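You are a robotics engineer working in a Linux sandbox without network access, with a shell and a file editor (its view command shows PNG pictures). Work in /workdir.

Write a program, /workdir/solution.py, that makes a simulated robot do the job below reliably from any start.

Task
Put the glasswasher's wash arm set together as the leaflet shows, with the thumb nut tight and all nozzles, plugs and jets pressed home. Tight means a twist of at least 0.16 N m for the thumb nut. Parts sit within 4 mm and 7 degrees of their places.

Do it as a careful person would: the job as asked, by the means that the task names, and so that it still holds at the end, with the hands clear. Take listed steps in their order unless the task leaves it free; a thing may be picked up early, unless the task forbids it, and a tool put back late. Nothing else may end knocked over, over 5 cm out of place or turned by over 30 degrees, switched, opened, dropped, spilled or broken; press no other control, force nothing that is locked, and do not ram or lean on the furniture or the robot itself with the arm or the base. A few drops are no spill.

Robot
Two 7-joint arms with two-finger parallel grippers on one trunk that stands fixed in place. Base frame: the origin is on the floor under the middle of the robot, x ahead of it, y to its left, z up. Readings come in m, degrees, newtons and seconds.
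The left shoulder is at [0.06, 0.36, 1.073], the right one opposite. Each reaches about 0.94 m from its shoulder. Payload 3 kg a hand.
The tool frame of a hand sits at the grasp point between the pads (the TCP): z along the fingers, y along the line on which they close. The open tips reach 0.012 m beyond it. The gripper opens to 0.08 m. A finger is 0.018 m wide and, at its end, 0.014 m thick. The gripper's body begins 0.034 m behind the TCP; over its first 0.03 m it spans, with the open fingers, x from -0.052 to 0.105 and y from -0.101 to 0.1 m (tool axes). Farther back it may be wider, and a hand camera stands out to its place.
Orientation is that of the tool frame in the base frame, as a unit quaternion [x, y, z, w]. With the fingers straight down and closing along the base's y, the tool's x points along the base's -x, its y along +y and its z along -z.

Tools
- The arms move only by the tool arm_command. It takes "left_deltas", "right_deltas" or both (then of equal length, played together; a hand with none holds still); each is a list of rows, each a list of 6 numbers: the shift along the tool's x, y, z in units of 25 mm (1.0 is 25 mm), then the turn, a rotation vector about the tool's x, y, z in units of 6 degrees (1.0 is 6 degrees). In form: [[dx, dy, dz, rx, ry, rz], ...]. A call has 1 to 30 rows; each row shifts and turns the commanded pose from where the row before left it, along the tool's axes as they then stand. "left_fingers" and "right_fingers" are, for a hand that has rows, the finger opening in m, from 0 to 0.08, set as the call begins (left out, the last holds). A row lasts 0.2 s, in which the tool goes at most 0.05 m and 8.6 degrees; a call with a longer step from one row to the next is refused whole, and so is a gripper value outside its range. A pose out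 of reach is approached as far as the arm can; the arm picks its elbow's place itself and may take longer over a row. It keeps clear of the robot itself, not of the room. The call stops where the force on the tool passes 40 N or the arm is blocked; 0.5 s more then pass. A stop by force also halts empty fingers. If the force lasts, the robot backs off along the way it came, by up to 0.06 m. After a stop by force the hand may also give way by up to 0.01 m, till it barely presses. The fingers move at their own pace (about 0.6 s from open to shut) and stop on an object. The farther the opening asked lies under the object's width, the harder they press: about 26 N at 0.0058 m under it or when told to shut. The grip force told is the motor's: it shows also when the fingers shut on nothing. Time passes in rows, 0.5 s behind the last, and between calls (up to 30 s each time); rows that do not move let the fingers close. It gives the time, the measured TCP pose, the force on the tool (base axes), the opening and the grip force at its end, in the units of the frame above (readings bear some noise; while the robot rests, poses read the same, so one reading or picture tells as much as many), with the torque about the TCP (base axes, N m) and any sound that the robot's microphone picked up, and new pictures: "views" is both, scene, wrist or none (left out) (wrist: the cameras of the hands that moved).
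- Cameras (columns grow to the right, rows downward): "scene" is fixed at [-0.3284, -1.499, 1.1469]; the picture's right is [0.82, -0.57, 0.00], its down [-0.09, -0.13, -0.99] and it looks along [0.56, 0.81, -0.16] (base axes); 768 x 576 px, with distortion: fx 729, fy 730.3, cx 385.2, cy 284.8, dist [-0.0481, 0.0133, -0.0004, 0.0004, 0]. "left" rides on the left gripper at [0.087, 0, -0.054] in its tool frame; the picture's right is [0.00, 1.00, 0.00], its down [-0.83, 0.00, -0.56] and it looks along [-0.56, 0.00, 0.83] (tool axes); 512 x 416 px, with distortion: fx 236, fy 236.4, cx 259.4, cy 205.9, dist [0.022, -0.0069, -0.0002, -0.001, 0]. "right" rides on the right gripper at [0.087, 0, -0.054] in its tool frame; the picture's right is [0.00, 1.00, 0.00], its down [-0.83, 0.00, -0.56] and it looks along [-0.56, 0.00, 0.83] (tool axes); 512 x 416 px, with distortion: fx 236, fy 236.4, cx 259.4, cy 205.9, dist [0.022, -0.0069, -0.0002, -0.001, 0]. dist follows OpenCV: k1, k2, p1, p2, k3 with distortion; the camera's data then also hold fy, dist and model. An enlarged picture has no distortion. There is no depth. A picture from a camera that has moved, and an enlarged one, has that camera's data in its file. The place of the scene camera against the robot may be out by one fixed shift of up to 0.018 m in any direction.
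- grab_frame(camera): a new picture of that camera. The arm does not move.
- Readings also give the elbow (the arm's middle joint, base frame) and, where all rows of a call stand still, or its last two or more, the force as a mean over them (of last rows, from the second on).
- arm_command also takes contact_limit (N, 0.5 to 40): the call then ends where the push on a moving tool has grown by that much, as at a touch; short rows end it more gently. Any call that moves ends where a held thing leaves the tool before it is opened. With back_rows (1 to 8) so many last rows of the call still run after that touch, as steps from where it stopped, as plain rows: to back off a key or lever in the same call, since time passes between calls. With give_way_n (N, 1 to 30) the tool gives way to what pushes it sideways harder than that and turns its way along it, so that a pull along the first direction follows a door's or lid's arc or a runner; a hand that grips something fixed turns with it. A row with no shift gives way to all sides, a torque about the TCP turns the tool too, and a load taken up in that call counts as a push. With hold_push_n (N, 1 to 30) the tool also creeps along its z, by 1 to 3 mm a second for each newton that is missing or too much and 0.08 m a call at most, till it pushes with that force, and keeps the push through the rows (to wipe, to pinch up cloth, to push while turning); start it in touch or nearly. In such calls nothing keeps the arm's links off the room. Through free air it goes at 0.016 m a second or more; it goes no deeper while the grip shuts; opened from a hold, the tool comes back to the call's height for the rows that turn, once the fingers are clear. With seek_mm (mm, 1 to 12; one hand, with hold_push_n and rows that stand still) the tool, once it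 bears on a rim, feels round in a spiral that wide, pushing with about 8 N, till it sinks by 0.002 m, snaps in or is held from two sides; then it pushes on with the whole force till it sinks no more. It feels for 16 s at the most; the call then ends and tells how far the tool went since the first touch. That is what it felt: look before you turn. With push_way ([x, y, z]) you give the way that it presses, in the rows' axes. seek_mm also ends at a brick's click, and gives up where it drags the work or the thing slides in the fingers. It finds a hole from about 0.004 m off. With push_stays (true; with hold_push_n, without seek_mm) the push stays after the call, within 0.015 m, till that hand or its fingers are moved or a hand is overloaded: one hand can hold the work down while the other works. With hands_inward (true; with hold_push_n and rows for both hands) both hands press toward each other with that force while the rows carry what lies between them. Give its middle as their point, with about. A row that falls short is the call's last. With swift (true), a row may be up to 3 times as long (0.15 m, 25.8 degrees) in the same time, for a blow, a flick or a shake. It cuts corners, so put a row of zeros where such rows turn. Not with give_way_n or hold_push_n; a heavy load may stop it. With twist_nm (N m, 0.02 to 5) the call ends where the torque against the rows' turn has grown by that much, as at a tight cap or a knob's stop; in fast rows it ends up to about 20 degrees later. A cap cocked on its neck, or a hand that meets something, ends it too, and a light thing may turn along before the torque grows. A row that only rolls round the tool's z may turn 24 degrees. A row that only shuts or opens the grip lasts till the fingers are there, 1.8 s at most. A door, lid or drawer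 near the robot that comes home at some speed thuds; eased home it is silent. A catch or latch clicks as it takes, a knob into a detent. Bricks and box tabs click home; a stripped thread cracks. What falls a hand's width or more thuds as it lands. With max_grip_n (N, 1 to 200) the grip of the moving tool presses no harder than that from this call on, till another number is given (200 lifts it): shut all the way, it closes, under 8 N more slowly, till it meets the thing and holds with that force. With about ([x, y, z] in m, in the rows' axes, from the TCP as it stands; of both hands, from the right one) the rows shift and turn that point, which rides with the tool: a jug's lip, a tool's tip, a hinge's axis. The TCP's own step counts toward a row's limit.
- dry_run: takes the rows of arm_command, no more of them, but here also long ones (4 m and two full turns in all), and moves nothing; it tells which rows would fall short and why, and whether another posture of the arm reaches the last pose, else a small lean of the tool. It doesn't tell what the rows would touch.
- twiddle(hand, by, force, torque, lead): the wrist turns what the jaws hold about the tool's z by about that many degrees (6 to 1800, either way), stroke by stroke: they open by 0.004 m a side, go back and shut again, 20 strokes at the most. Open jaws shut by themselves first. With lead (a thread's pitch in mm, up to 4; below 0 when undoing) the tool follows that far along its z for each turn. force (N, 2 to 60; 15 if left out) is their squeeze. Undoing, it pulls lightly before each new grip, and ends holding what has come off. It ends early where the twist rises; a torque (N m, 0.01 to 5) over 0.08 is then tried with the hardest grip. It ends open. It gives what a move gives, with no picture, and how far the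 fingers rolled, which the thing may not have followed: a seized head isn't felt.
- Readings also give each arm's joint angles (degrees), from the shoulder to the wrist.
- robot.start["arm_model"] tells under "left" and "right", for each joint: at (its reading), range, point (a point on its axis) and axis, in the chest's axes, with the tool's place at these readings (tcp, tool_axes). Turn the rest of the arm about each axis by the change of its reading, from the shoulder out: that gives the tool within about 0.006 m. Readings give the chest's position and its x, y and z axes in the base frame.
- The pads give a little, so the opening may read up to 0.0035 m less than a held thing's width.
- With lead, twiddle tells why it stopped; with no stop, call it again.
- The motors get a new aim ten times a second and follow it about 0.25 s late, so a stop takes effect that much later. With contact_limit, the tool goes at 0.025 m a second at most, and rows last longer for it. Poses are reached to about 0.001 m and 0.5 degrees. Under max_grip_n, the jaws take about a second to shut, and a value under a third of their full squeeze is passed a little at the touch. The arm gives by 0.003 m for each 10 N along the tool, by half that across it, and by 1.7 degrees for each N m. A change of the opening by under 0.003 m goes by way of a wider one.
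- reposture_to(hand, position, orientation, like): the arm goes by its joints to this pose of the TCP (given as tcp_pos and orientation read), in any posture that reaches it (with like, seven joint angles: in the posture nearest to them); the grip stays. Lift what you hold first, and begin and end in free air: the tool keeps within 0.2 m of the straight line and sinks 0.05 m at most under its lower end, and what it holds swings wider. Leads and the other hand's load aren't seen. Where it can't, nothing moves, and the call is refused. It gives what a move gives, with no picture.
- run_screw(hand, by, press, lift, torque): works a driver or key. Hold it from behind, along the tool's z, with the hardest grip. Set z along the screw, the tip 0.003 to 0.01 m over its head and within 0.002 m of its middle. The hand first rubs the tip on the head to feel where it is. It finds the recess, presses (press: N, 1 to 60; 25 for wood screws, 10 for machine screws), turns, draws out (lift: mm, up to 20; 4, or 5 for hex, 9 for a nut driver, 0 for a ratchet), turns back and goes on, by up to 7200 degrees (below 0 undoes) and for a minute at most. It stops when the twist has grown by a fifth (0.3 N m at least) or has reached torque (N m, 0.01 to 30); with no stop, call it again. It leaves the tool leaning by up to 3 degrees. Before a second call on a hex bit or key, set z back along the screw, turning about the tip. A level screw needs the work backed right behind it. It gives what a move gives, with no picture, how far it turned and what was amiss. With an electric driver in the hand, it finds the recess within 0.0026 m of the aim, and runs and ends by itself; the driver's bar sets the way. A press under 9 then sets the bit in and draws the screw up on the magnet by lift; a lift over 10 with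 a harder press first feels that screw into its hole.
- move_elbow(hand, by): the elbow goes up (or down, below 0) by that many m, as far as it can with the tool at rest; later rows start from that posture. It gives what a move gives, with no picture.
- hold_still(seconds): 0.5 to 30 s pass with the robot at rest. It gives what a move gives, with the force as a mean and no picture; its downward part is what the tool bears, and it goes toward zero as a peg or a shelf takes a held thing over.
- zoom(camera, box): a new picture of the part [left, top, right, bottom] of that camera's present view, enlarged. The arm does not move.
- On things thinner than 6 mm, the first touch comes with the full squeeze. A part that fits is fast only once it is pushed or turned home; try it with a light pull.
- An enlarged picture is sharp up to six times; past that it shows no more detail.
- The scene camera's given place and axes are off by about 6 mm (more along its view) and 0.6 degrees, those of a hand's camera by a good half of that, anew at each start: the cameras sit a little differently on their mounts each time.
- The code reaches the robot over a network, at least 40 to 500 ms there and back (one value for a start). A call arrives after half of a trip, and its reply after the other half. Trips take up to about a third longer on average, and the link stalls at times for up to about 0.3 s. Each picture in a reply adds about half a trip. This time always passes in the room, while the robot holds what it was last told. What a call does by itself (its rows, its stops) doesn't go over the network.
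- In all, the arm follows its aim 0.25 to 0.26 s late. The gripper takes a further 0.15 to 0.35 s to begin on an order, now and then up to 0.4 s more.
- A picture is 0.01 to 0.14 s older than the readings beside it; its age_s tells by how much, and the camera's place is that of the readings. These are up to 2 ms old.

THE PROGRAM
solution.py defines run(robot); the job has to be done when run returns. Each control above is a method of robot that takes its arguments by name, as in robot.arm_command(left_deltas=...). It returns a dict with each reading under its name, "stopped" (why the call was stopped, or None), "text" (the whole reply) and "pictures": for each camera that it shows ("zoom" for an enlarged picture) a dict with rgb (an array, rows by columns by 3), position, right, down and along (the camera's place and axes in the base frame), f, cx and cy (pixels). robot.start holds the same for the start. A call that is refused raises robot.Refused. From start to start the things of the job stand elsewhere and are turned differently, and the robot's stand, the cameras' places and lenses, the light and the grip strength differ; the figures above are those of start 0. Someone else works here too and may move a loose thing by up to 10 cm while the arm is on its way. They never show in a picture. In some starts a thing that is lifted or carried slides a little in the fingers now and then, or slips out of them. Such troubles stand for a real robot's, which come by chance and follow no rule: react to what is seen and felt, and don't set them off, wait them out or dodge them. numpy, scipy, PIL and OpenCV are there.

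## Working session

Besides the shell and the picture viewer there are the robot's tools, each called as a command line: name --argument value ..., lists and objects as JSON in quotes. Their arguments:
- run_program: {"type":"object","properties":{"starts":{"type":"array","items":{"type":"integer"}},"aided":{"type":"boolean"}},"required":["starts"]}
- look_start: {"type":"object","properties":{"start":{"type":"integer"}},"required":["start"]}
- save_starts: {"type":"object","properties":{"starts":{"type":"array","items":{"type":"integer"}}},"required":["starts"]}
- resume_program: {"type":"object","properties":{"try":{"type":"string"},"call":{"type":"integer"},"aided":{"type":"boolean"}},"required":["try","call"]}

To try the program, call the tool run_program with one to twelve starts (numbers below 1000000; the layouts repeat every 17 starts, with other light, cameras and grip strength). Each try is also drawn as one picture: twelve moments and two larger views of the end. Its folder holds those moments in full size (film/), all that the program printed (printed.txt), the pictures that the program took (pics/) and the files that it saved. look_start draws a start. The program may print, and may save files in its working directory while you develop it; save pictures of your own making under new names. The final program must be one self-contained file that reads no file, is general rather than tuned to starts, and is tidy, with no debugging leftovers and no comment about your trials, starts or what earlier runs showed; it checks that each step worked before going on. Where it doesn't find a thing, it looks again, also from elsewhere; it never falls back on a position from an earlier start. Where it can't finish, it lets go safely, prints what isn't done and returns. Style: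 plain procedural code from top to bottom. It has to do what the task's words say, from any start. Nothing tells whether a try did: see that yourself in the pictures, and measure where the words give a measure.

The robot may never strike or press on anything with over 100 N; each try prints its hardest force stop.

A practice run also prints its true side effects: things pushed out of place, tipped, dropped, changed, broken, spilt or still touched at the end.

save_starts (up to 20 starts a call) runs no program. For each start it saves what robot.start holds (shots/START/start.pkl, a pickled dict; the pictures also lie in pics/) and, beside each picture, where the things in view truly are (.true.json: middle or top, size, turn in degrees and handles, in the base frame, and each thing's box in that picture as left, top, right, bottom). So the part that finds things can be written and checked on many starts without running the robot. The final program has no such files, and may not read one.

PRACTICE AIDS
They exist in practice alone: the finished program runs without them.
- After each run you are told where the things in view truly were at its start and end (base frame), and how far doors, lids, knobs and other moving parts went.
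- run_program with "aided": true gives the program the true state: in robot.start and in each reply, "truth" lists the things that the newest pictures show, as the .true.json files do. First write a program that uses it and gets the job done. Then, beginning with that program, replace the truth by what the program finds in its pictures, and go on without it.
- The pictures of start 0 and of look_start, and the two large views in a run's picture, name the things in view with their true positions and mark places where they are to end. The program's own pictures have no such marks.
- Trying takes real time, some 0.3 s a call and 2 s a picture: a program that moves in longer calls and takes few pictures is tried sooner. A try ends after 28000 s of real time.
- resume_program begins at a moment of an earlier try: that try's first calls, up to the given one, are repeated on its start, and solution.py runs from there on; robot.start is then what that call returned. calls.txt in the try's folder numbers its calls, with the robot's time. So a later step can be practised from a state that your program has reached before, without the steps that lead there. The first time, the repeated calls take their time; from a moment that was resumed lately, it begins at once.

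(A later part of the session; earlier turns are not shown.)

run_program --starts '[137,139,140,141,142,144,147,148,149,150,152]'

```text
start 137: the program ran to its end; ended at 1357 s after 769 calls; force stops 0; side effects: none; picture: runs/027_start137/film.png
truly, at the start (base frame, m): spindle hub middle [0.571, 0.126, 0.787], turned -45.0 degrees; intake strainer middle [0.422, 0.349, 0.754], turned 0.0 degrees; bearing ring middle [0.426, 0.206, 0.744], turned 8.0 degrees; bearing ring middle [0.364, 0.24, 0.744], turned 158.0 degrees; wash arm middle [0.555, 0.49, 0.765], turned 0.0 degrees; rinse arm middle [0.555, 0.417, 0.759], turned 0.0 degrees; thumb nut middle [0.575, 0.284, 0.758], turned 28.0 degrees; wash nozzle middle [0.564, -0.301, 0.756], turned -144.0 degrees; wash nozzle middle [0.582, -0.226, 0.756], turned 17.0 degrees; wash nozzle middle [0.504, -0.234, 0.756], turned 38.0 degrees; wash nozzle middle [0.589, -0.018, 0.752], turned 22.0 degrees; wash nozzle middle [0.513, -0.169, 0.756], turned 83.0 degrees; wash nozzle middle [0.664, -0.312, 0.756], turned 61.0 degrees; flushing plug middle [0.773, -0.166, 0.751], turned -158.0 degrees; flushing plug middle [0.615, -0.318, 0.755], turned 56.0 degrees; rinse jet middle [0.423, 0.132, 0.751], turned 24.0 degrees
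truly, at the end (base frame, m): spindle hub middle [0.571, 0.126, 0.787], turned -45.0 degrees; intake strainer middle [0.572, 0.126, 0.762], turned -45.0 degrees; bearing ring middle [0.571, 0.126, 0.778], turned 11.0 degrees; bearing ring middle [0.571, 0.126, 0.816], turned 65.0 degrees; wash arm middle [0.571, 0.126, 0.795], turned -39.0 degrees; rinse arm middle [0.571, 0.126, 0.805], turned -129.0 degrees; thumb nut middle [0.571, 0.126, 0.835], turned 157.0 degrees; wash nozzle middle [0.648, 0.065, 0.8], turned 34.0 degrees; wash nozzle middle [0.625, 0.083, 0.801], turned 100.0 degrees; wash nozzle middle [0.518, 0.17, 0.8], turned 107.0 degrees; wash nozzle middle [0.603, 0.101, 0.8], turned 89.0 degrees; wash nozzle middle [0.54, 0.151, 0.801], turned 134.0 degrees; wash nozzle middle [0.495, 0.188, 0.801], turned 127.0 degrees; flushing plug middle [0.471, 0.208, 0.8], turned -68.0 degrees; flushing plug middle [0.673, 0.044, 0.8], turned 153.0 degrees; rinse jet middle [0.535, 0.081, 0.814], turned 130.0 degrees
Trouble: the nozzle is not where it was.
Trouble: the jet has slipped out of the fingers.
The wash arm set is together.

start 139: the program ran to its end; ended at 1356 s after 648 calls; force stops 0; side effects: none; picture: runs/027_start139/film.png
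truly, at the start (base frame, m): spindle hub middle [0.593, 0.063, 0.787], turned 15.0 degrees; intake strainer middle [0.705, 0.285, 0.754], turned -90.0 degrees; bearing ring middle [0.582, 0.322, 0.748], turned 147.0 degrees; bearing ring middle [0.457, 0.098, 0.744], turned 93.0 degrees; wash arm middle [0.517, 0.376, 0.767], turned -123.0 degrees; rinse arm middle [0.536, 0.2, 0.752], turned -4.0 degrees; thumb nut middle [0.444, -0.077, 0.754], turned -117.0 degrees; wash nozzle middle [0.75, -0.431, 0.752], turned -122.0 degrees; wash nozzle middle [0.678, -0.296, 0.756], turned -138.0 degrees; wash nozzle middle [0.459, -0.362, 0.756], turned -66.0 degrees; wash nozzle middle [0.539, -0.229, 0.756], turned 145.0 degrees; wash nozzle middle [0.616, -0.143, 0.756], turned 50.0 degrees; wash nozzle middle [0.512, -0.142, 0.756], turned 42.0 degrees; flushing plug middle [0.471, -0.235, 0.755], turned 135.0 degrees; flushing plug middle [0.466, -0.173, 0.755], turned 73.0 degrees; rinse jet middle [0.418, -0.411, 0.751], turned -2.0 degrees
truly, at the end (base frame, m): spindle hub middle [0.593, 0.063, 0.787], turned 15.0 degrees; intake strainer middle [0.594, 0.064, 0.762], turned -57.0 degrees; bearing ring middle [0.594, 0.063, 0.816], turned 105.0 degrees; bearing ring middle [0.594, 0.063, 0.778], turned 91.0 degrees; wash arm middle [0.594, 0.063, 0.795], turned 7.0 degrees; rinse arm middle [0.594, 0.063, 0.805], turned -84.0 degrees; thumb nut middle [0.593, 0.063, 0.835], turned -38.0 degrees; wash nozzle middle [0.691, 0.075, 0.801], turned 4.0 degrees; wash nozzle middle [0.525, 0.054, 0.8], turned 5.0 degrees; wash nozzle middle [0.497, 0.051, 0.801], turned -87.0 degrees; wash nozzle middle [0.662, 0.072, 0.8], turned 121.0 degrees; wash nozzle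 middle [0.554, 0.058, 0.801], turned -1.0 degrees; wash nozzle middle [0.634, 0.068, 0.801], turned 149.0 degrees; flushing plug middle [0.723, 0.079, 0.799], turned -154.0 degrees; flushing plug middle [0.465, 0.047, 0.8], turned 50.0 degrees; rinse jet middle [0.588, 0.121, 0.815], turned 66.0 degrees
The wash arm set is together.

start 140: the program ran to its end; ended at 1340 s after 735 calls; force stops 0; side effects: none; picture: runs/027_start140/film.png
truly, at the start (base frame, m): spindle hub middle [0.608, -0.043, 0.787], turned -101.0 degrees; intake strainer middle [0.467, -0.003, 0.75], turned 88.0 degrees; bearing ring middle [0.671, -0.18, 0.744], turned -23.0 degrees; bearing ring middle [0.401, -0.019, 0.744], turned 68.0 degrees; wash arm middle [0.648, 0.328, 0.767], turned 174.0 degrees; rinse arm middle [0.519, 0.247, 0.756], turned -177.0 degrees; thumb nut middle [0.5, 0.111, 0.758], turned 78.0 degrees; wash nozzle middle [0.416, -0.192, 0.752], turned -124.0 degrees; wash nozzle middle [0.372, -0.53, 0.752], turned -69.0 degrees; wash nozzle middle [0.832, -0.336, 0.752], turned -4.0 degrees; wash nozzle middle [0.429, -0.152, 0.752], turned 49.0 degrees; wash nozzle middle [0.533, -0.431, 0.756], turned -43.0 degrees; wash nozzle middle [0.574, -0.584, 0.752], turned 92.0 degrees; flushing plug middle [0.612, -0.258, 0.751], turned 97.0 degrees; flushing plug middle [0.584, -0.51, 0.755], turned -115.0 degrees; rinse jet middle [0.379, -0.067, 0.751], turned 32.0 degrees
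truly, at the end (base frame, m): spindle hub middle [0.608, -0.043, 0.787], turned -101.0 degrees; intake strainer middle [0.607, -0.044, 0.762], turned 58.0 degrees; bearing ring middle [0.607, -0.042, 0.778], turned 21.0 degrees; bearing ring middle [0.607, -0.042, 0.816], turned -53.0 degrees; wash arm middle [0.607, -0.043, 0.795], turned 57.0 degrees; rinse arm middle [0.607, -0.043, 0.805], turned -31.0 degrees; thumb nut middle [0.608, -0.043, 0.835], turned 145.0 degrees; wash nozzle middle [0.629, -0.009, 0.801], turned -108.0 degrees; wash nozzle middle [0.554, -0.125, 0.801], turned -24.0 degrees; wash nozzle middle [0.57, -0.101, 0.8], turned -53.0 degrees; wash nozzle middle [0.586, -0.076, 0.8], turned 26.0 degrees; wash nozzle middle [0.66, 0.04, 0.801], turned 136.0 degrees; flushing plug middle [0.678, 0.067, 0.8], turned 112.0 degrees; flushing plug middle [0.537, -0.152, 0.8], turned -103.0 degrees; rinse jet middle [0.515, 0.013, 0.814], turned -127.0 degrees; rinse jet middle [0.557, -0.013, 0.815], turned -113.0 degrees
Trouble: the wash arm is not where it was.
The wash arm set is together.

start 141: the program ran to its end; ended at 1344 s after 740 calls; force stops 0; side effects: none; picture: runs/027_start141/film.png
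truly, at the start (base frame, m): spindle hub middle [0.555, -0.066, 0.787], turned -6.0 degrees; intake strainer middle [0.637, 0.089, 0.75], turned -69.0 degrees; bearing ring middle [0.431, 0.248, 0.748], turned 12.0 degrees; bearing ring middle [0.5, 0.242, 0.748], turned 159.0 degrees; wash arm middle [0.6, 0.427, 0.763], turned -159.0 degrees; rinse arm middle [0.685, 0.24, 0.76], turned -12.0 degrees; thumb nut middle [0.4, -0.013, 0.754], turned -41.0 degrees; wash nozzle middle [0.363, -0.529, 0.752], turned 32.0 degrees; wash nozzle middle [0.607, -0.2, 0.752], turned -99.0 degrees; wash nozzle middle [0.454, -0.311, 0.756], turned 60.0 degrees; wash nozzle middle [0.482, -0.514, 0.752], turned -2.0 degrees; wash nozzle middle [0.682, -0.012, 0.752], turned -146.0 degrees; wash nozzle middle [0.389, -0.19, 0.747], turned -174.0 degrees; flushing plug middle [0.492, -0.398, 0.755], turned -155.0 degrees; flushing plug middle [0.349, -0.215, 0.751], turned -155.0 degrees; rinse jet middle [0.7, -0.18, 0.751], turned 104.0 degrees
truly, at the end (base frame, m): spindle hub middle [0.555, -0.066, 0.787], turned -6.0 degrees; intake strainer middle [0.554, -0.066, 0.762], turned -115.0 degrees; bearing ring middle [0.555, -0.066, 0.816], turned 169.0 degrees; bearing ring middle [0.555, -0.066, 0.778], turned 125.0 degrees; wash arm middle [0.555, -0.066, 0.795], turned 43.0 degrees; rinse arm middle [0.555, -0.066, 0.805], turned 131.0 degrees; thumb nut middle [0.555, -0.066, 0.835], turned 82.0 degrees; wash nozzle middle [0.505, -0.113, 0.801], turned 59.0 degrees; wash nozzle middle [0.526, -0.093, 0.801], turned -127.0 degrees; wash nozzle middle [0.626, 0.001, 0.801], turned -106.0 degrees; wash nozzle middle [0.483, -0.133, 0.801], turned 98.0 degrees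; flushing plug middle [0.46, -0.155, 0.8], turned 172.0 degrees; flushing plug middle [0.65, 0.023, 0.8], turned -157.0 degrees; rinse jet middle [0.485, 0.016, 0.815], turned -159.0 degrees; rinse jet middle [0.625, -0.148, 0.814], turned -82.0 degrees; rinse jet middle [0.593, -0.11, 0.814], turned -60.0 degrees
Trouble: the fingers met something on their way down.
The wash arm set is together.

start 142: the program ran to its end; ended at 944 s after 512 calls; force stops 0; side effects: none; picture: runs/027_start142/film.png
truly, at the start (base frame, m): spindle hub middle [0.564, 0.064, 0.787], turned -67.0 degrees; intake strainer middle [0.603, 0.543, 0.75], turned -40.0 degrees; bearing ring middle [0.41, 0.137, 0.744], turned 9.0 degrees; bearing ring middle [0.671, 0.315, 0.748], turned 83.0 degrees; wash arm middle [0.474, 0.33, 0.765], turned 73.0 degrees; rinse arm middle [0.69, 0.358, 0.76], turned 15.0 degrees; thumb nut middle [0.597, 0.235, 0.758], turned 161.0 degrees; wash nozzle middle [0.652, -0.222, 0.756], turned 107.0 degrees; wash nozzle middle [0.393, 0.054, 0.752], turned 53.0 degrees; wash nozzle middle [0.659, -0.156, 0.756], turned 102.0 degrees; wash nozzle middle [0.494, -0.151, 0.756], turned -164.0 degrees; wash nozzle middle [0.569, -0.344, 0.756], turned 81.0 degrees; wash nozzle middle [0.357, -0.244, 0.752], turned -68.0 degrees; flushing plug middle [0.424, -0.294, 0.755], turned -54.0 degrees; flushing plug middle [0.375, -0.15, 0.751], turned 72.0 degrees; rinse jet middle [0.517, -0.083, 0.751], turned -124.0 degrees
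truly, at the end (base frame, m): spindle hub middle [0.564, 0.064, 0.787], turned -67.0 degrees; intake strainer middle [0.563, 0.064, 0.762], turned -100.0 degrees; bearing ring middle [0.564, 0.064, 0.816], turned 5.0 degrees; wash arm middle [0.564, 0.064, 0.795], turned 144.0 degrees; rinse arm middle [0.563, 0.064, 0.805], turned -126.0 degrees; thumb nut middle [0.564, 0.064, 0.835], turned -116.0 degrees; wash nozzle middle [0.62, 0.024, 0.801], turned -169.0 degrees; wash nozzle middle [0.531, 0.087, 0.8], turned 105.0 degrees; wash nozzle middle [0.508, 0.104, 0.8], turned -141.0 degrees; wash nozzle middle [0.596, 0.041, 0.801], turned -97.0 degrees; wash nozzle middle [0.484, 0.121, 0.801], turned 163.0 degrees; wash nozzle middle [0.643, 0.007, 0.801], turned 30.0 degrees; flushing plug middle [0.458, 0.14, 0.8], turned 23.0 degrees; flushing plug middle [0.669, -0.012, 0.8], turned -142.0 degrees; rinse jet middle [0.529, 0.017, 0.815], turned -159.0 degrees; rinse jet middle [0.627, 0.152, 0.814], turned -115.0 degrees
The wash arm set is together.

start 144: the program ran to its end; ended at 1602 s after 902 calls; force stops 0; side effects: none; picture: runs/027_start144/film.png
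truly, at the start (base frame, m): spindle hub middle [0.641, 0.053, 0.787], turned -89.0 degrees; intake strainer middle [0.716, 0.191, 0.75], turned 147.0 degrees; bearing ring middle [0.517, -0.025, 0.744], turned 40.0 degrees; bearing ring middle [0.692, 0.333, 0.748], turned 54.0 degrees; wash arm middle [0.629, 0.511, 0.763], turned -170.0 degrees; rinse arm middle [0.627, 0.279, 0.758], turned 90.0 degrees; thumb nut middle [0.489, 0.174, 0.754], turned 177.0 degrees; wash nozzle middle [0.51, -0.078, 0.752], turned 83.0 degrees; wash nozzle middle [0.503, -0.422, 0.747], turned -179.0 degrees; wash nozzle middle [0.744, -0.061, 0.752], turned 65.0 degrees; wash nozzle middle [0.456, -0.221, 0.752], turned -63.0 degrees; wash nozzle middle [0.689, -0.291, 0.756], turned 148.0 degrees; wash nozzle middle [0.516, -0.295, 0.756], turned -80.0 degrees; flushing plug middle [0.527, -0.133, 0.755], turned 33.0 degrees; flushing plug middle [0.784, -0.226, 0.755], turned -147.0 degrees; rinse jet middle [0.733, -0.094, 0.746], turned -178.0 degrees
truly, at the end (base frame, m): spindle hub middle [0.641, 0.053, 0.787], turned -89.0 degrees; intake strainer middle [0.641, 0.052, 0.762], turned -32.0 degrees; bearing ring middle [0.641, 0.053, 0.778], turned 37.0 degrees; bearing ring middle [0.641, 0.053, 0.816], turned 93.0 degrees; wash arm middle [0.641, 0.052, 0.795], turned 100.0 degrees; rinse arm middle [0.641, 0.052, 0.805], turned -170.0 degrees; thumb nut middle [0.641, 0.053, 0.835], turned -103.0 degrees; wash nozzle middle [0.634, 0.092, 0.801], turned 64.0 degrees; wash nozzle middle [0.658, -0.044, 0.801], turned 88.0 degrees; wash nozzle middle [0.648, 0.013, 0.801], turned 135.0 degrees; wash nozzle middle [0.629, 0.12, 0.8], turned -37.0 degrees;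 wash nozzle middle [0.653, -0.015, 0.8], turned -158.0 degrees; wash nozzle middle [0.624, 0.149, 0.801], turned -27.0 degrees; flushing plug middle [0.618, 0.18, 0.8], turned -70.0 degrees; flushing plug middle [0.664, -0.076, 0.8], turned -137.0 degrees; rinse jet middle [0.534, 0.034, 0.815], turned 47.0 degrees
Trouble: the ring is not where it was.
Trouble: the plug did not go into its hole.
Trouble: the plug did not go into its hole.
The wash arm set is together.

start 147: the program ran to its end; ended at 1124 s after 575 calls; force stops 0; side effects: none; picture: runs/027_start147/film.png
truly, at the start (base frame, m): spindle hub middle [0.459, 0.065, 0.787], turned 96.0 degrees; intake strainer middle [0.62, 0.258, 0.754], turned 94.0 degrees; bearing ring middle [0.328, 0.041, 0.744], turned -100.0 degrees; bearing ring middle [0.382, 0.444, 0.748], turned -78.0 degrees; wash arm middle [0.558, 0.495, 0.767], turned -164.0 degrees; rinse arm middle [0.55, 0.406, 0.757], turned 0.0 degrees; thumb nut middle [0.503, 0.249, 0.758], turned -13.0 degrees; wash nozzle middle [0.652, -0.217, 0.756], turned 95.0 degrees; wash nozzle middle [0.6, 0.071, 0.752], turned 140.0 degrees; wash nozzle middle [0.559, -0.228, 0.756], turned 118.0 degrees; flushing plug middle [0.417, -0.214, 0.755], turned -93.0 degrees; flushing plug middle [0.55, -0.371, 0.755], turned -165.0 degrees; rinse jet middle [0.601, -0.04, 0.751], turned 143.0 degrees; rinse jet middle [0.713, -0.237, 0.751], turned -60.0 degrees; rinse jet middle [0.521, -0.102, 0.751], turned -129.0 degrees; wash arm set leaflet middle [0.766, 0.05, 0.873], turned -90.0 degrees
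truly, at the end (base frame, m): spindle hub middle [0.459, 0.065, 0.787], turned 96.0 degrees; intake strainer middle [0.458, 0.064, 0.762], turned 153.0 degrees; bearing ring middle [0.459, 0.064, 0.816], turned 171.0 degrees; wash arm middle [0.459, 0.064, 0.795], turned 128.0 degrees; rinse arm middle [0.459, 0.064, 0.805], turned 39.0 degrees; thumb nut middle [0.459, 0.065, 0.835], turned 72.0 degrees; wash nozzle middle [0.501, 0.009, 0.801], turned 163.0 degrees; wash nozzle middle [0.416, 0.118, 0.8], turned -62.0 degrees; wash nozzle middle [0.519, -0.014, 0.801], turned -102.0 degrees; wash nozzle middle [0.483, 0.032, 0.801], turned 119.0 degrees; wash nozzle middle [0.398, 0.142, 0.801], turned -132.0 degrees; wash nozzle middle [0.434, 0.096, 0.8], turned -146.0 degrees; flushing plug middle [0.539, -0.039, 0.8], turned -41.0 degrees; flushing plug middle [0.379, 0.167, 0.799], turned -84.0 degrees; rinse jet middle [0.413, 0.028, 0.815], turned 155.0 degrees; rinse jet middle [0.543, 0.131, 0.816], turned -94.0 degrees
Trouble: the jet has slipped out of the fingers.
The wash arm set is together.

start 148: the program ran to its end; ended at 1727 s after 937 calls; force stops 0; side effects: none; picture: runs/027_start148/film.png
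truly, at the start (base frame, m): spindle hub middle [0.499, -0.065, 0.787], turned -91.0 degrees; intake strainer middle [0.622, 0.22, 0.754], turned -104.0 degrees; bearing ring middle [0.352, -0.077, 0.744], turned -179.0 degrees; bearing ring middle [0.309, 0.147, 0.744], turned -79.0 degrees; wash arm middle [0.38, 0.285, 0.764], turned -71.0 degrees; rinse arm middle [0.469, 0.164, 0.759], turned 91.0 degrees; thumb nut middle [0.36, 0.053, 0.754], turned -109.0 degrees; wash nozzle middle [0.427, -0.399, 0.756], turned 100.0 degrees; wash nozzle middle [0.475, -0.394, 0.756], turned 136.0 degrees; wash nozzle middle [0.575, -0.205, 0.752], turned -152.0 degrees; wash nozzle middle [0.573, -0.317, 0.756], turned 96.0 degrees; wash nozzle middle [0.659, -0.467, 0.756], turned -70.0 degrees; wash nozzle middle [0.466, -0.548, 0.752], turned 162.0 degrees; flushing plug middle [0.376, -0.17, 0.751], turned 25.0 degrees; flushing plug middle [0.624, -0.153, 0.751], turned 92.0 degrees; rinse jet middle [0.458, -0.244, 0.755], turned -48.0 degrees
truly, at the end (base frame, m): spindle hub middle [0.476, -0.183, 0.787], turned -78.0 degrees; intake strainer middle [0.476, -0.183, 0.762], turned -60.0 degrees; bearing ring middle [0.475, -0.183, 0.778], turned -148.0 degrees; bearing ring middle [0.475, -0.183, 0.816], turned 47.0 degrees; wash arm middle [0.475, -0.183, 0.795], turned -157.0 degrees; rinse arm middle [0.476, -0.182, 0.805], turned -68.0 degrees; thumb nut middle [0.476, -0.183, 0.835], turned -139.0 degrees; wash nozzle middle [0.412, -0.209, 0.801], turned -105.0 degrees; wash nozzle middle [0.539, -0.156, 0.801], turned -69.0 degrees; wash nozzle middle [0.512, -0.167, 0.802], turned 90.0 degrees; wash nozzle middle [0.438, -0.198, 0.801], turned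 -149.0 degrees; wash nozzle middle [0.385, -0.22, 0.801], turned -56.0 degrees; wash nozzle middle [0.566, -0.145, 0.801], turned 97.0 degrees; flushing plug middle [0.355, -0.233, 0.8], turned 167.0 degrees; flushing plug middle [0.596, -0.132, 0.8], turned -81.0 degrees; rinse jet middle [0.436, -0.082, 0.815], turned -13.0 degrees
Trouble: the hub is not where it was.
Trouble: the jet cannot be gripped where it is.
Trouble: the jet is not where it was.
Trouble: the jet is not where it was.
Trouble: the jet did not go into its hole.
The wash arm set is together.

start 149: the program ran to its end; ended at 1342 s after 623 calls; force stops 0; side effects: none; picture: runs/027_start149/film.png
truly, at the start (base frame, m): spindle hub middle [0.606, 0.101, 0.787], turned 173.0 degrees; intake strainer middle [0.453, 0.103, 0.75], turned 90.0 degrees; bearing ring middle [0.428, 0.029, 0.744], turned -52.0 degrees; bearing ring middle [0.554, 0.247, 0.748], turned 70.0 degrees; wash arm middle [0.602, 0.508, 0.764], turned 13.0 degrees; rinse arm middle [0.363, 0.284, 0.751], turned 90.0 degrees; thumb nut middle [0.575, 0.315, 0.758], turned -94.0 degrees; wash nozzle middle [0.616, -0.448, 0.752], turned -47.0 degrees; wash nozzle middle [0.534, -0.049, 0.752], turned 92.0 degrees; wash nozzle middle [0.519, -0.012, 0.752], turned -157.0 degrees; wash nozzle middle [0.412, -0.07, 0.752], turned 37.0 degrees; wash nozzle middle [0.555, -0.207, 0.756], turned -141.0 degrees; wash nozzle middle [0.78, -0.229, 0.747], turned 116.0 degrees; flushing plug middle [0.402, -0.313, 0.755], turned -145.0 degrees; flushing plug middle [0.677, -0.457, 0.751], turned -115.0 degrees; rinse jet middle [0.566, -0.313, 0.755], turned 130.0 degrees
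truly, at the end (base frame, m): spindle hub middle [0.606, 0.101, 0.787], turned 173.0 degrees; intake strainer middle [0.606, 0.102, 0.762], turned 90.0 degrees; bearing ring middle [0.605, 0.101, 0.816], turned -88.0 degrees; bearing ring middle [0.605, 0.101, 0.778], turned 70.0 degrees; wash arm middle [0.605, 0.101, 0.795], turned -63.0 degrees; rinse arm middle [0.605, 0.101, 0.805], turned -152.0 degrees; thumb nut middle [0.606, 0.101, 0.835], turned -26.0 degrees; wash nozzle middle [0.649, 0.013, 0.801], turned 41.0 degrees; wash nozzle middle [0.587, 0.137, 0.801], turned 150.0 degrees; wash nozzle middle [0.623, 0.065, 0.8], turned -99.0 degrees; wash nozzle middle [0.574, 0.163, 0.801], turned 63.0 degrees; wash nozzle middle [0.636, 0.039, 0.801], turned -85.0 degrees; wash nozzle middle [0.562, 0.188, 0.801], turned -135.0 degrees; flushing plug middle [0.664, -0.016, 0.8], turned -88.0 degrees; flushing plug middle [0.547, 0.217, 0.801], turned -29.0 degrees; rinse jet middle [0.51, 0.05, 0.815], turned 156.0 degrees
Trouble: the nozzle is not where it was.
The wash arm set is together.

start 150: the program ran to its end; ended at 1133 s after 605 calls; force stops 0; side effects: none; picture: runs/027_start150/film.png
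truly, at the start (base frame, m): spindle hub middle [0.547, 0.024, 0.787], turned -175.0 degrees; intake strainer middle [0.576, 0.309, 0.754], turned 2.0 degrees; bearing ring middle [0.498, 0.154, 0.744], turned 65.0 degrees; bearing ring middle [0.511, 0.56, 0.744], turned 35.0 degrees; wash arm middle [0.526, 0.437, 0.766], turned 0.0 degrees; rinse arm middle [0.327, 0.186, 0.747], turned -82.0 degrees; thumb nut middle [0.399, 0.108, 0.754], turned -84.0 degrees; wash nozzle middle [0.414, 0.028, 0.752], turned -46.0 degrees; wash nozzle middle [0.327, -0.276, 0.752], turned 130.0 degrees; wash nozzle middle [0.514, -0.268, 0.756], turned 49.0 degrees; wash nozzle middle [0.638, -0.3, 0.756], turned 52.0 degrees; wash nozzle middle [0.699, -0.208, 0.752], turned 0.0 degrees; wash nozzle middle [0.437, -0.049, 0.752], turned -120.0 degrees; flushing plug middle [0.583, -0.378, 0.755], turned -105.0 degrees; flushing plug middle [0.455, -0.246, 0.756], turned -118.0 degrees; rinse jet middle [0.316, -0.314, 0.751], turned -72.0 degrees
truly, at the end (base frame, m): spindle hub middle [0.547, 0.024, 0.787], turned -175.0 degrees; intake strainer middle [0.548, 0.025, 0.762], turned -21.0 degrees; bearing ring middle [0.547, 0.024, 0.778], turned 68.0 degrees; bearing ring middle [0.547, 0.024, 0.816], turned -90.0 degrees; wash arm middle [0.547, 0.024, 0.795], turned -50.0 degrees; rinse arm middle [0.547, 0.024, 0.805], turned -140.0 degrees; thumb nut middle [0.547, 0.024, 0.835], turned 72.0 degrees; wash nozzle middle [0.521, 0.055, 0.801], turned -98.0 degrees; wash nozzle middle [0.484, 0.1, 0.8], turned -118.0 degrees; wash nozzle middle [0.503, 0.078, 0.801], turned 120.0 degrees; wash nozzle middle [0.609, -0.051, 0.8], turned 137.0 degrees; wash nozzle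 middle [0.591, -0.029, 0.801], turned 99.0 degrees; wash nozzle middle [0.572, -0.007, 0.801], turned -35.0 degrees; flushing plug middle [0.629, -0.076, 0.8], turned -19.0 degrees; flushing plug middle [0.464, 0.124, 0.8], turned -108.0 degrees; rinse jet middle [0.629, 0.094, 0.815], turned 127.0 degrees
Trouble: the strainer is not where it was.
The wash arm set is together.

start 152: the program ran to its end; ended at 1042 s after 540 calls; force stops 0; side effects: none; picture: runs/027_start152/film.png
truly, at the start (base frame, m): spindle hub middle [0.643, -0.001, 0.787], turned -95.0 degrees; intake strainer middle [0.767, 0.296, 0.754], turned -23.0 degrees; bearing ring middle [0.661, 0.127, 0.744], turned 110.0 degrees; bearing ring middle [0.49, 0.095, 0.744], turned 172.0 degrees; wash arm middle [0.675, 0.429, 0.767], turned -8.0 degrees; rinse arm middle [0.585, 0.238, 0.757], turned -11.0 degrees; thumb nut middle [0.507, 0.151, 0.754], turned -176.0 degrees; wash nozzle middle [0.504, -0.075, 0.752], turned -112.0 degrees; wash nozzle middle [0.773, -0.062, 0.752], turned 97.0 degrees; wash nozzle middle [0.736, -0.246, 0.756], turned -132.0 degrees; wash nozzle middle [0.617, -0.122, 0.752], turned -108.0 degrees; wash nozzle middle [0.748, -0.371, 0.756], turned -11.0 degrees; wash nozzle middle [0.476, -0.455, 0.752], turned 144.0 degrees; flushing plug middle [0.473, 0.05, 0.751], turned 180.0 degrees; flushing plug middle [0.524, -0.026, 0.751], turned 0.0 degrees; rinse jet middle [0.804, -0.383, 0.755], turned 47.0 degrees
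truly, at the end (base frame, m): spindle hub middle [0.643, -0.001, 0.787], turned -95.0 degrees; intake strainer middle [0.643, -0.002, 0.762], turned -9.0 degrees; bearing ring middle [0.643, -0.001, 0.778], turned 102.0 degrees; bearing ring middle [0.643, 0.0, 0.816], turned 160.0 degrees; wash arm middle [0.643, 0.0, 0.795], turned -57.0 degrees; rinse arm middle [0.643, -0.001, 0.805], turned -147.0 degrees; thumb nut middle [0.643, -0.001, 0.835], turned -79.0 degrees; wash nozzle middle [0.605, 0.058, 0.801], turned -154.0 degrees; wash nozzle middle [0.621, 0.033, 0.801], turned 8.0 degrees; wash nozzle middle [0.68, -0.059, 0.801], turned -113.0 degrees; wash nozzle middle [0.664, -0.034, 0.801], turned -63.0 degrees; wash nozzle middle [0.696, -0.083, 0.801], turned 66.0 degrees; wash nozzle middle [0.59, 0.082, 0.801], turned -134.0 degrees; flushing plug middle [0.572, 0.109, 0.8], turned -133.0 degrees; flushing plug middle [0.713, -0.11, 0.799], turned -27.0 degrees; rinse jet middle [0.734, 0.058, 0.815], turned 142.0 degrees
The wash arm set is together.
```

```bash
cd /workdir; cat dev/finp.py; python3 dev/finp.py 027; python3 -c "
from PIL import Image; print(Image.open('pics/s.png').size)"; ls runs/027_start148 | head; grep -h "hardest\|force stop" runs/027_start*/printed.txt | head
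```

```text
import sys,glob,re,cv2,numpy as np
run=sys.argv[1]; tiles=[]
for d in sorted(glob.glob(f'/workdir/runs/{run}_start*'),key=lambda s:int(s.split('start')[-1])):
    fs=[f for f in glob.glob(d+'/pics/*.png') if re.search(r'_(left|right)\.png',f)]
    fs.sort(key=lambda f:int(f.split('/')[-1].split('_')[0]))
    for f in fs[-2:]:
        im=cv2.resize(cv2.imread(f)[::-1,::-1],(330,268)); cv2.putText(im,d.split('start')[-1]+' #'+f.split('/')[-1].split('_')[0],(4,18),0,0.6,(0,0,255),2); tiles.append(im)
while len(tiles)%6: tiles.append(np.zeros_like(tiles[0]))
cv2.imwrite('/workdir/pics/s.png',np.vstack([np.hstack(tiles[i:i+6]) for i in range(0,len(tiles),6)]))
(1980, 1072)
calls.txt
film
film.png
pics
printed.txt
solution.py
```

View /workdir/pics/s.png

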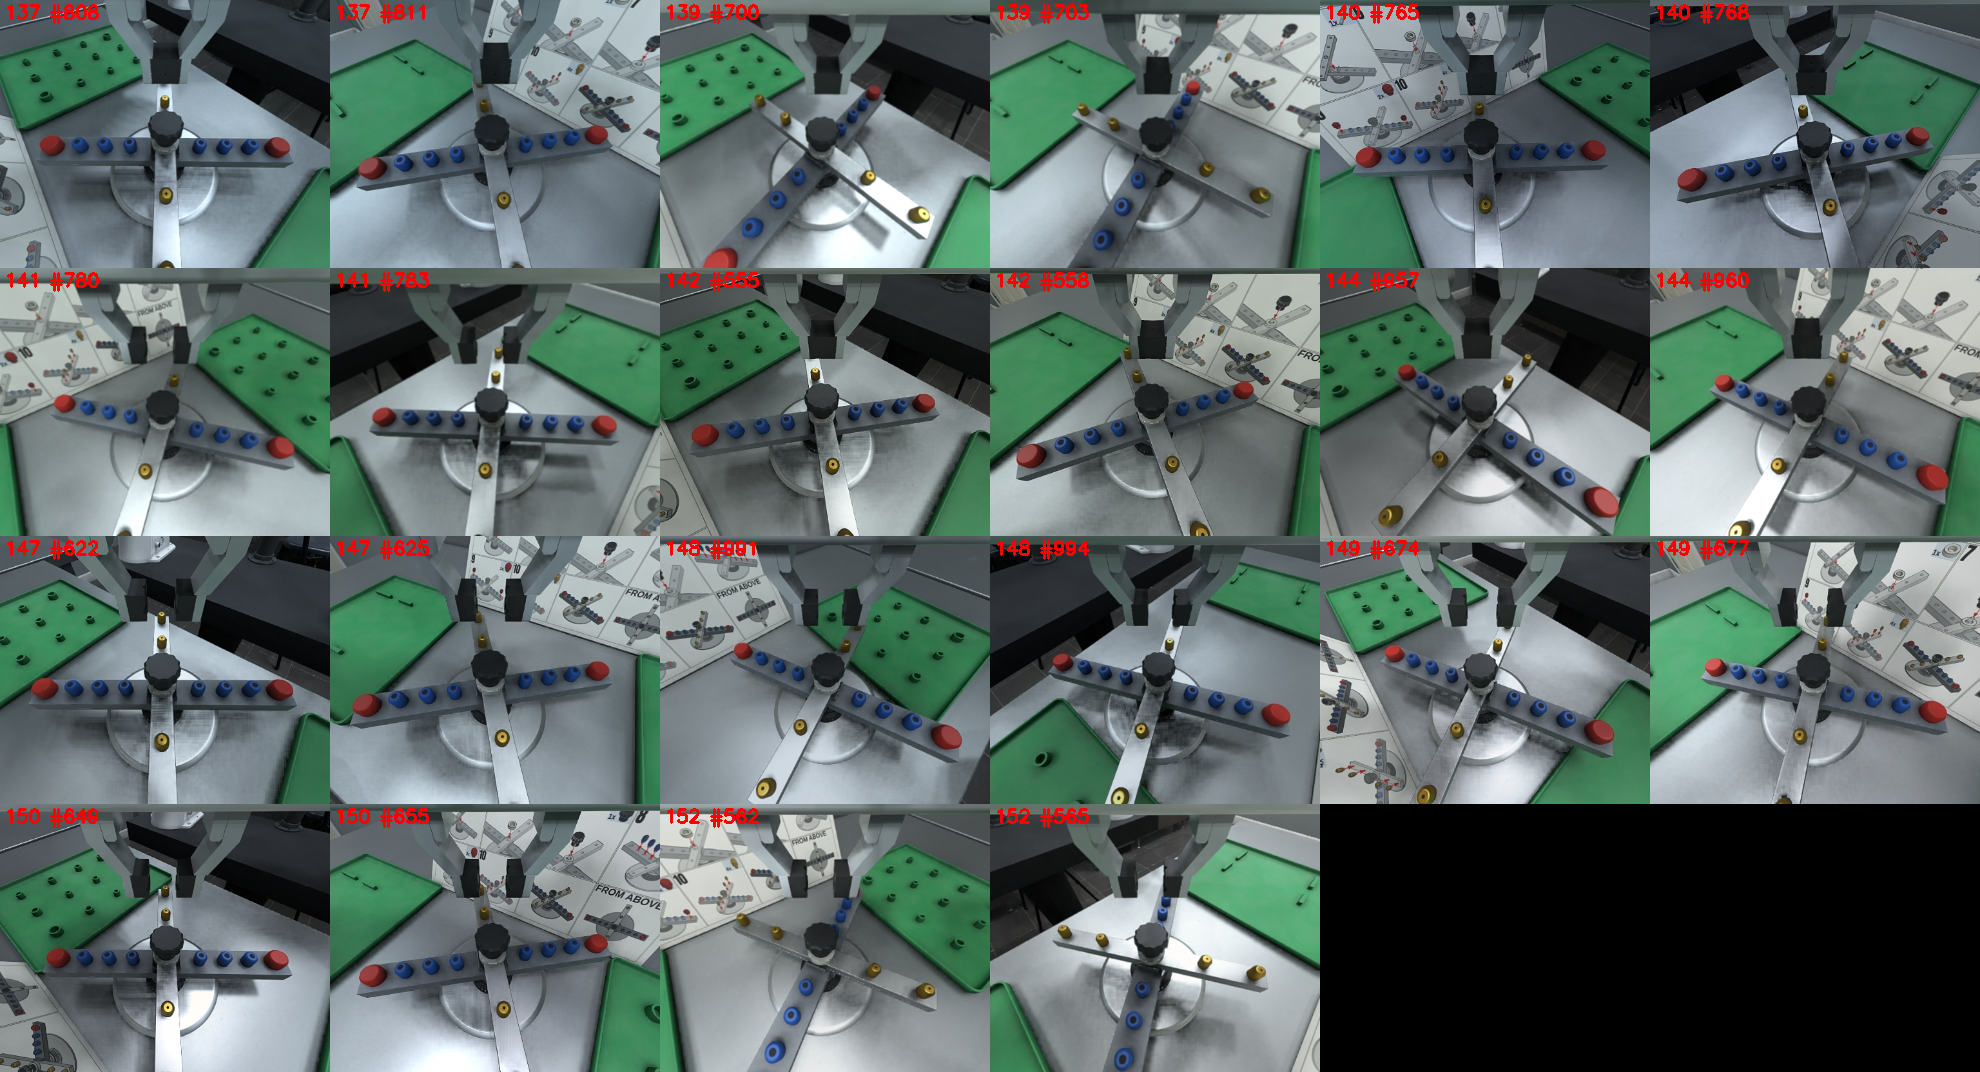

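```bash
cd /workdir; ls runs/027_start148/film; head -3 runs/027_start148/calls.txt | cut -c1-200; for d in runs/027_start*; do echo $d snaps $(grep -c -i "snap" $d/calls.txt) ; grep twiddle $d/calls.txt | tail -1 | cut -c1-260; done; cat runs/027_start148/printed.txt
```

```text
00_0s.png
01_47s.png
02_93s.png
03_152s.png
04_221s.png
05_313s.png
06_564s.png
07_778s.png
08_1036s.png
09_1283s.png
10_1503s.png
11_1727s.png
1 1.1 s hold_still
2 3.6 s arm_command
3 3.7 s grab_frame
runs/027_start137 snaps 0
202 415.2 s twiddle
runs/027_start139 snaps 0
202 485.8 s twiddle
runs/027_start140 snaps 0
206 461.3 s twiddle
runs/027_start141 snaps 0
188 403.9 s twiddle
runs/027_start142 snaps 0
183 394.9 s twiddle
runs/027_start144 snaps 0
216 462.2 s twiddle
runs/027_start147 snaps 0
201 467.5 s twiddle
runs/027_start148 snaps 0
238 505.2 s twiddle
runs/027_start149 snaps 0
207 519.5 s twiddle
runs/027_start150 snaps 0
225 478.2 s twiddle
runs/027_start152 snaps 0
192 441.4 s twiddle
Trouble: the hub is not where it was.
Trouble: the jet cannot be gripped where it is.
Trouble: the jet is not where it was.
Trouble: the jet is not where it was.
Trouble: the jet did not go into its hole.
The wash arm set is together.
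```

View /workdir/runs/027_start148/film.png

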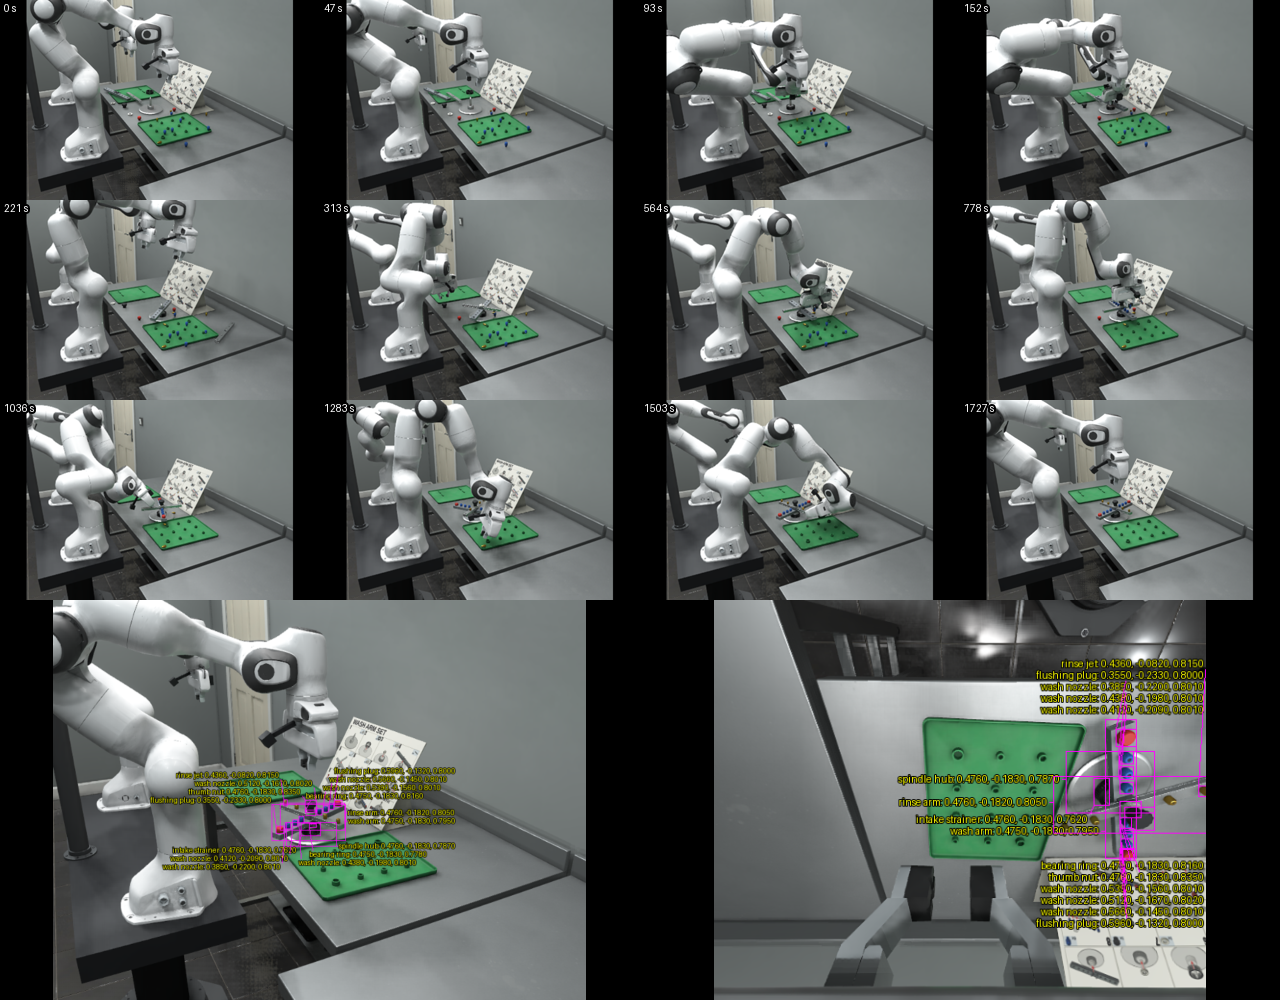

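```bash
cd /workdir; md5sum solution.py runs/027_start148/solution.py dev/solution_plain027.py; python3 - <<'E'
import glob,cv2,numpy as np
tiles=[]
for d in sorted(glob.glob('runs/027_start*')):
    f=sorted(glob.glob(d+'/film/*.png'))[-1]; im=cv2.imread(f)
    hsv=cv2.cvtColor(im,cv2.COLOR_BGR2HSV)
    m=((hsv[...,0]>100)&(hsv[...,0]<122)&(hsv[...,1]>140)&(hsv[...,2]>50))
    ys,xs=np.nonzero(m); cx,cy=(int(np.median(xs)),int(np.median(ys))) if len(xs) else (384,288)
    c=cv2.getRectSubPix(im,(160,100),(cx,cy)); c=cv2.resize(c,(480,300),interpolation=cv2.INTER_CUBIC)
    cv2.putText(c,d.split('start')[-1],(4,20),0,0.7,(0,0,255),2); tiles.append(c)
while len(tiles)%4: tiles.append(np.zeros_like(tiles[0]))
cv2.imwrite('pics/end027.png',np.vstack([np.hstack(tiles[i:i+4]) for i in range(0,len(tiles),4)]))
tiles=[]
for f in sorted(glob.glob('runs/027_start148/film/*.png')):
    im=cv2.imread(f); c=cv2.resize(im[220:450,270:610],(476,322),interpolation=cv2.INTER_CUBIC)
    cv2.putText(c,f.split('_')[-1][:-4],(4,20),0,0.7,(0,0,255),2); tiles.append(c)
cv2.imwrite('pics/hub148.png',np.vstack([np.hstack(tiles[i:i+4]) for i in range(0,12,4)]))
E
ls runs/027_start148/pics | head -6; ls runs/027_start148/pics | wc -l
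```

```text
68706a2564c1417cec8836866c8d6341  solution.py
68706a2564c1417cec8836866c8d6341  runs/027_start148/solution.py
68706a2564c1417cec8836866c8d6341  dev/solution_plain027.py
000_left.json
000_left.png
000_right.json
000_right.png
000_scene.json
000_scene.png
590
```

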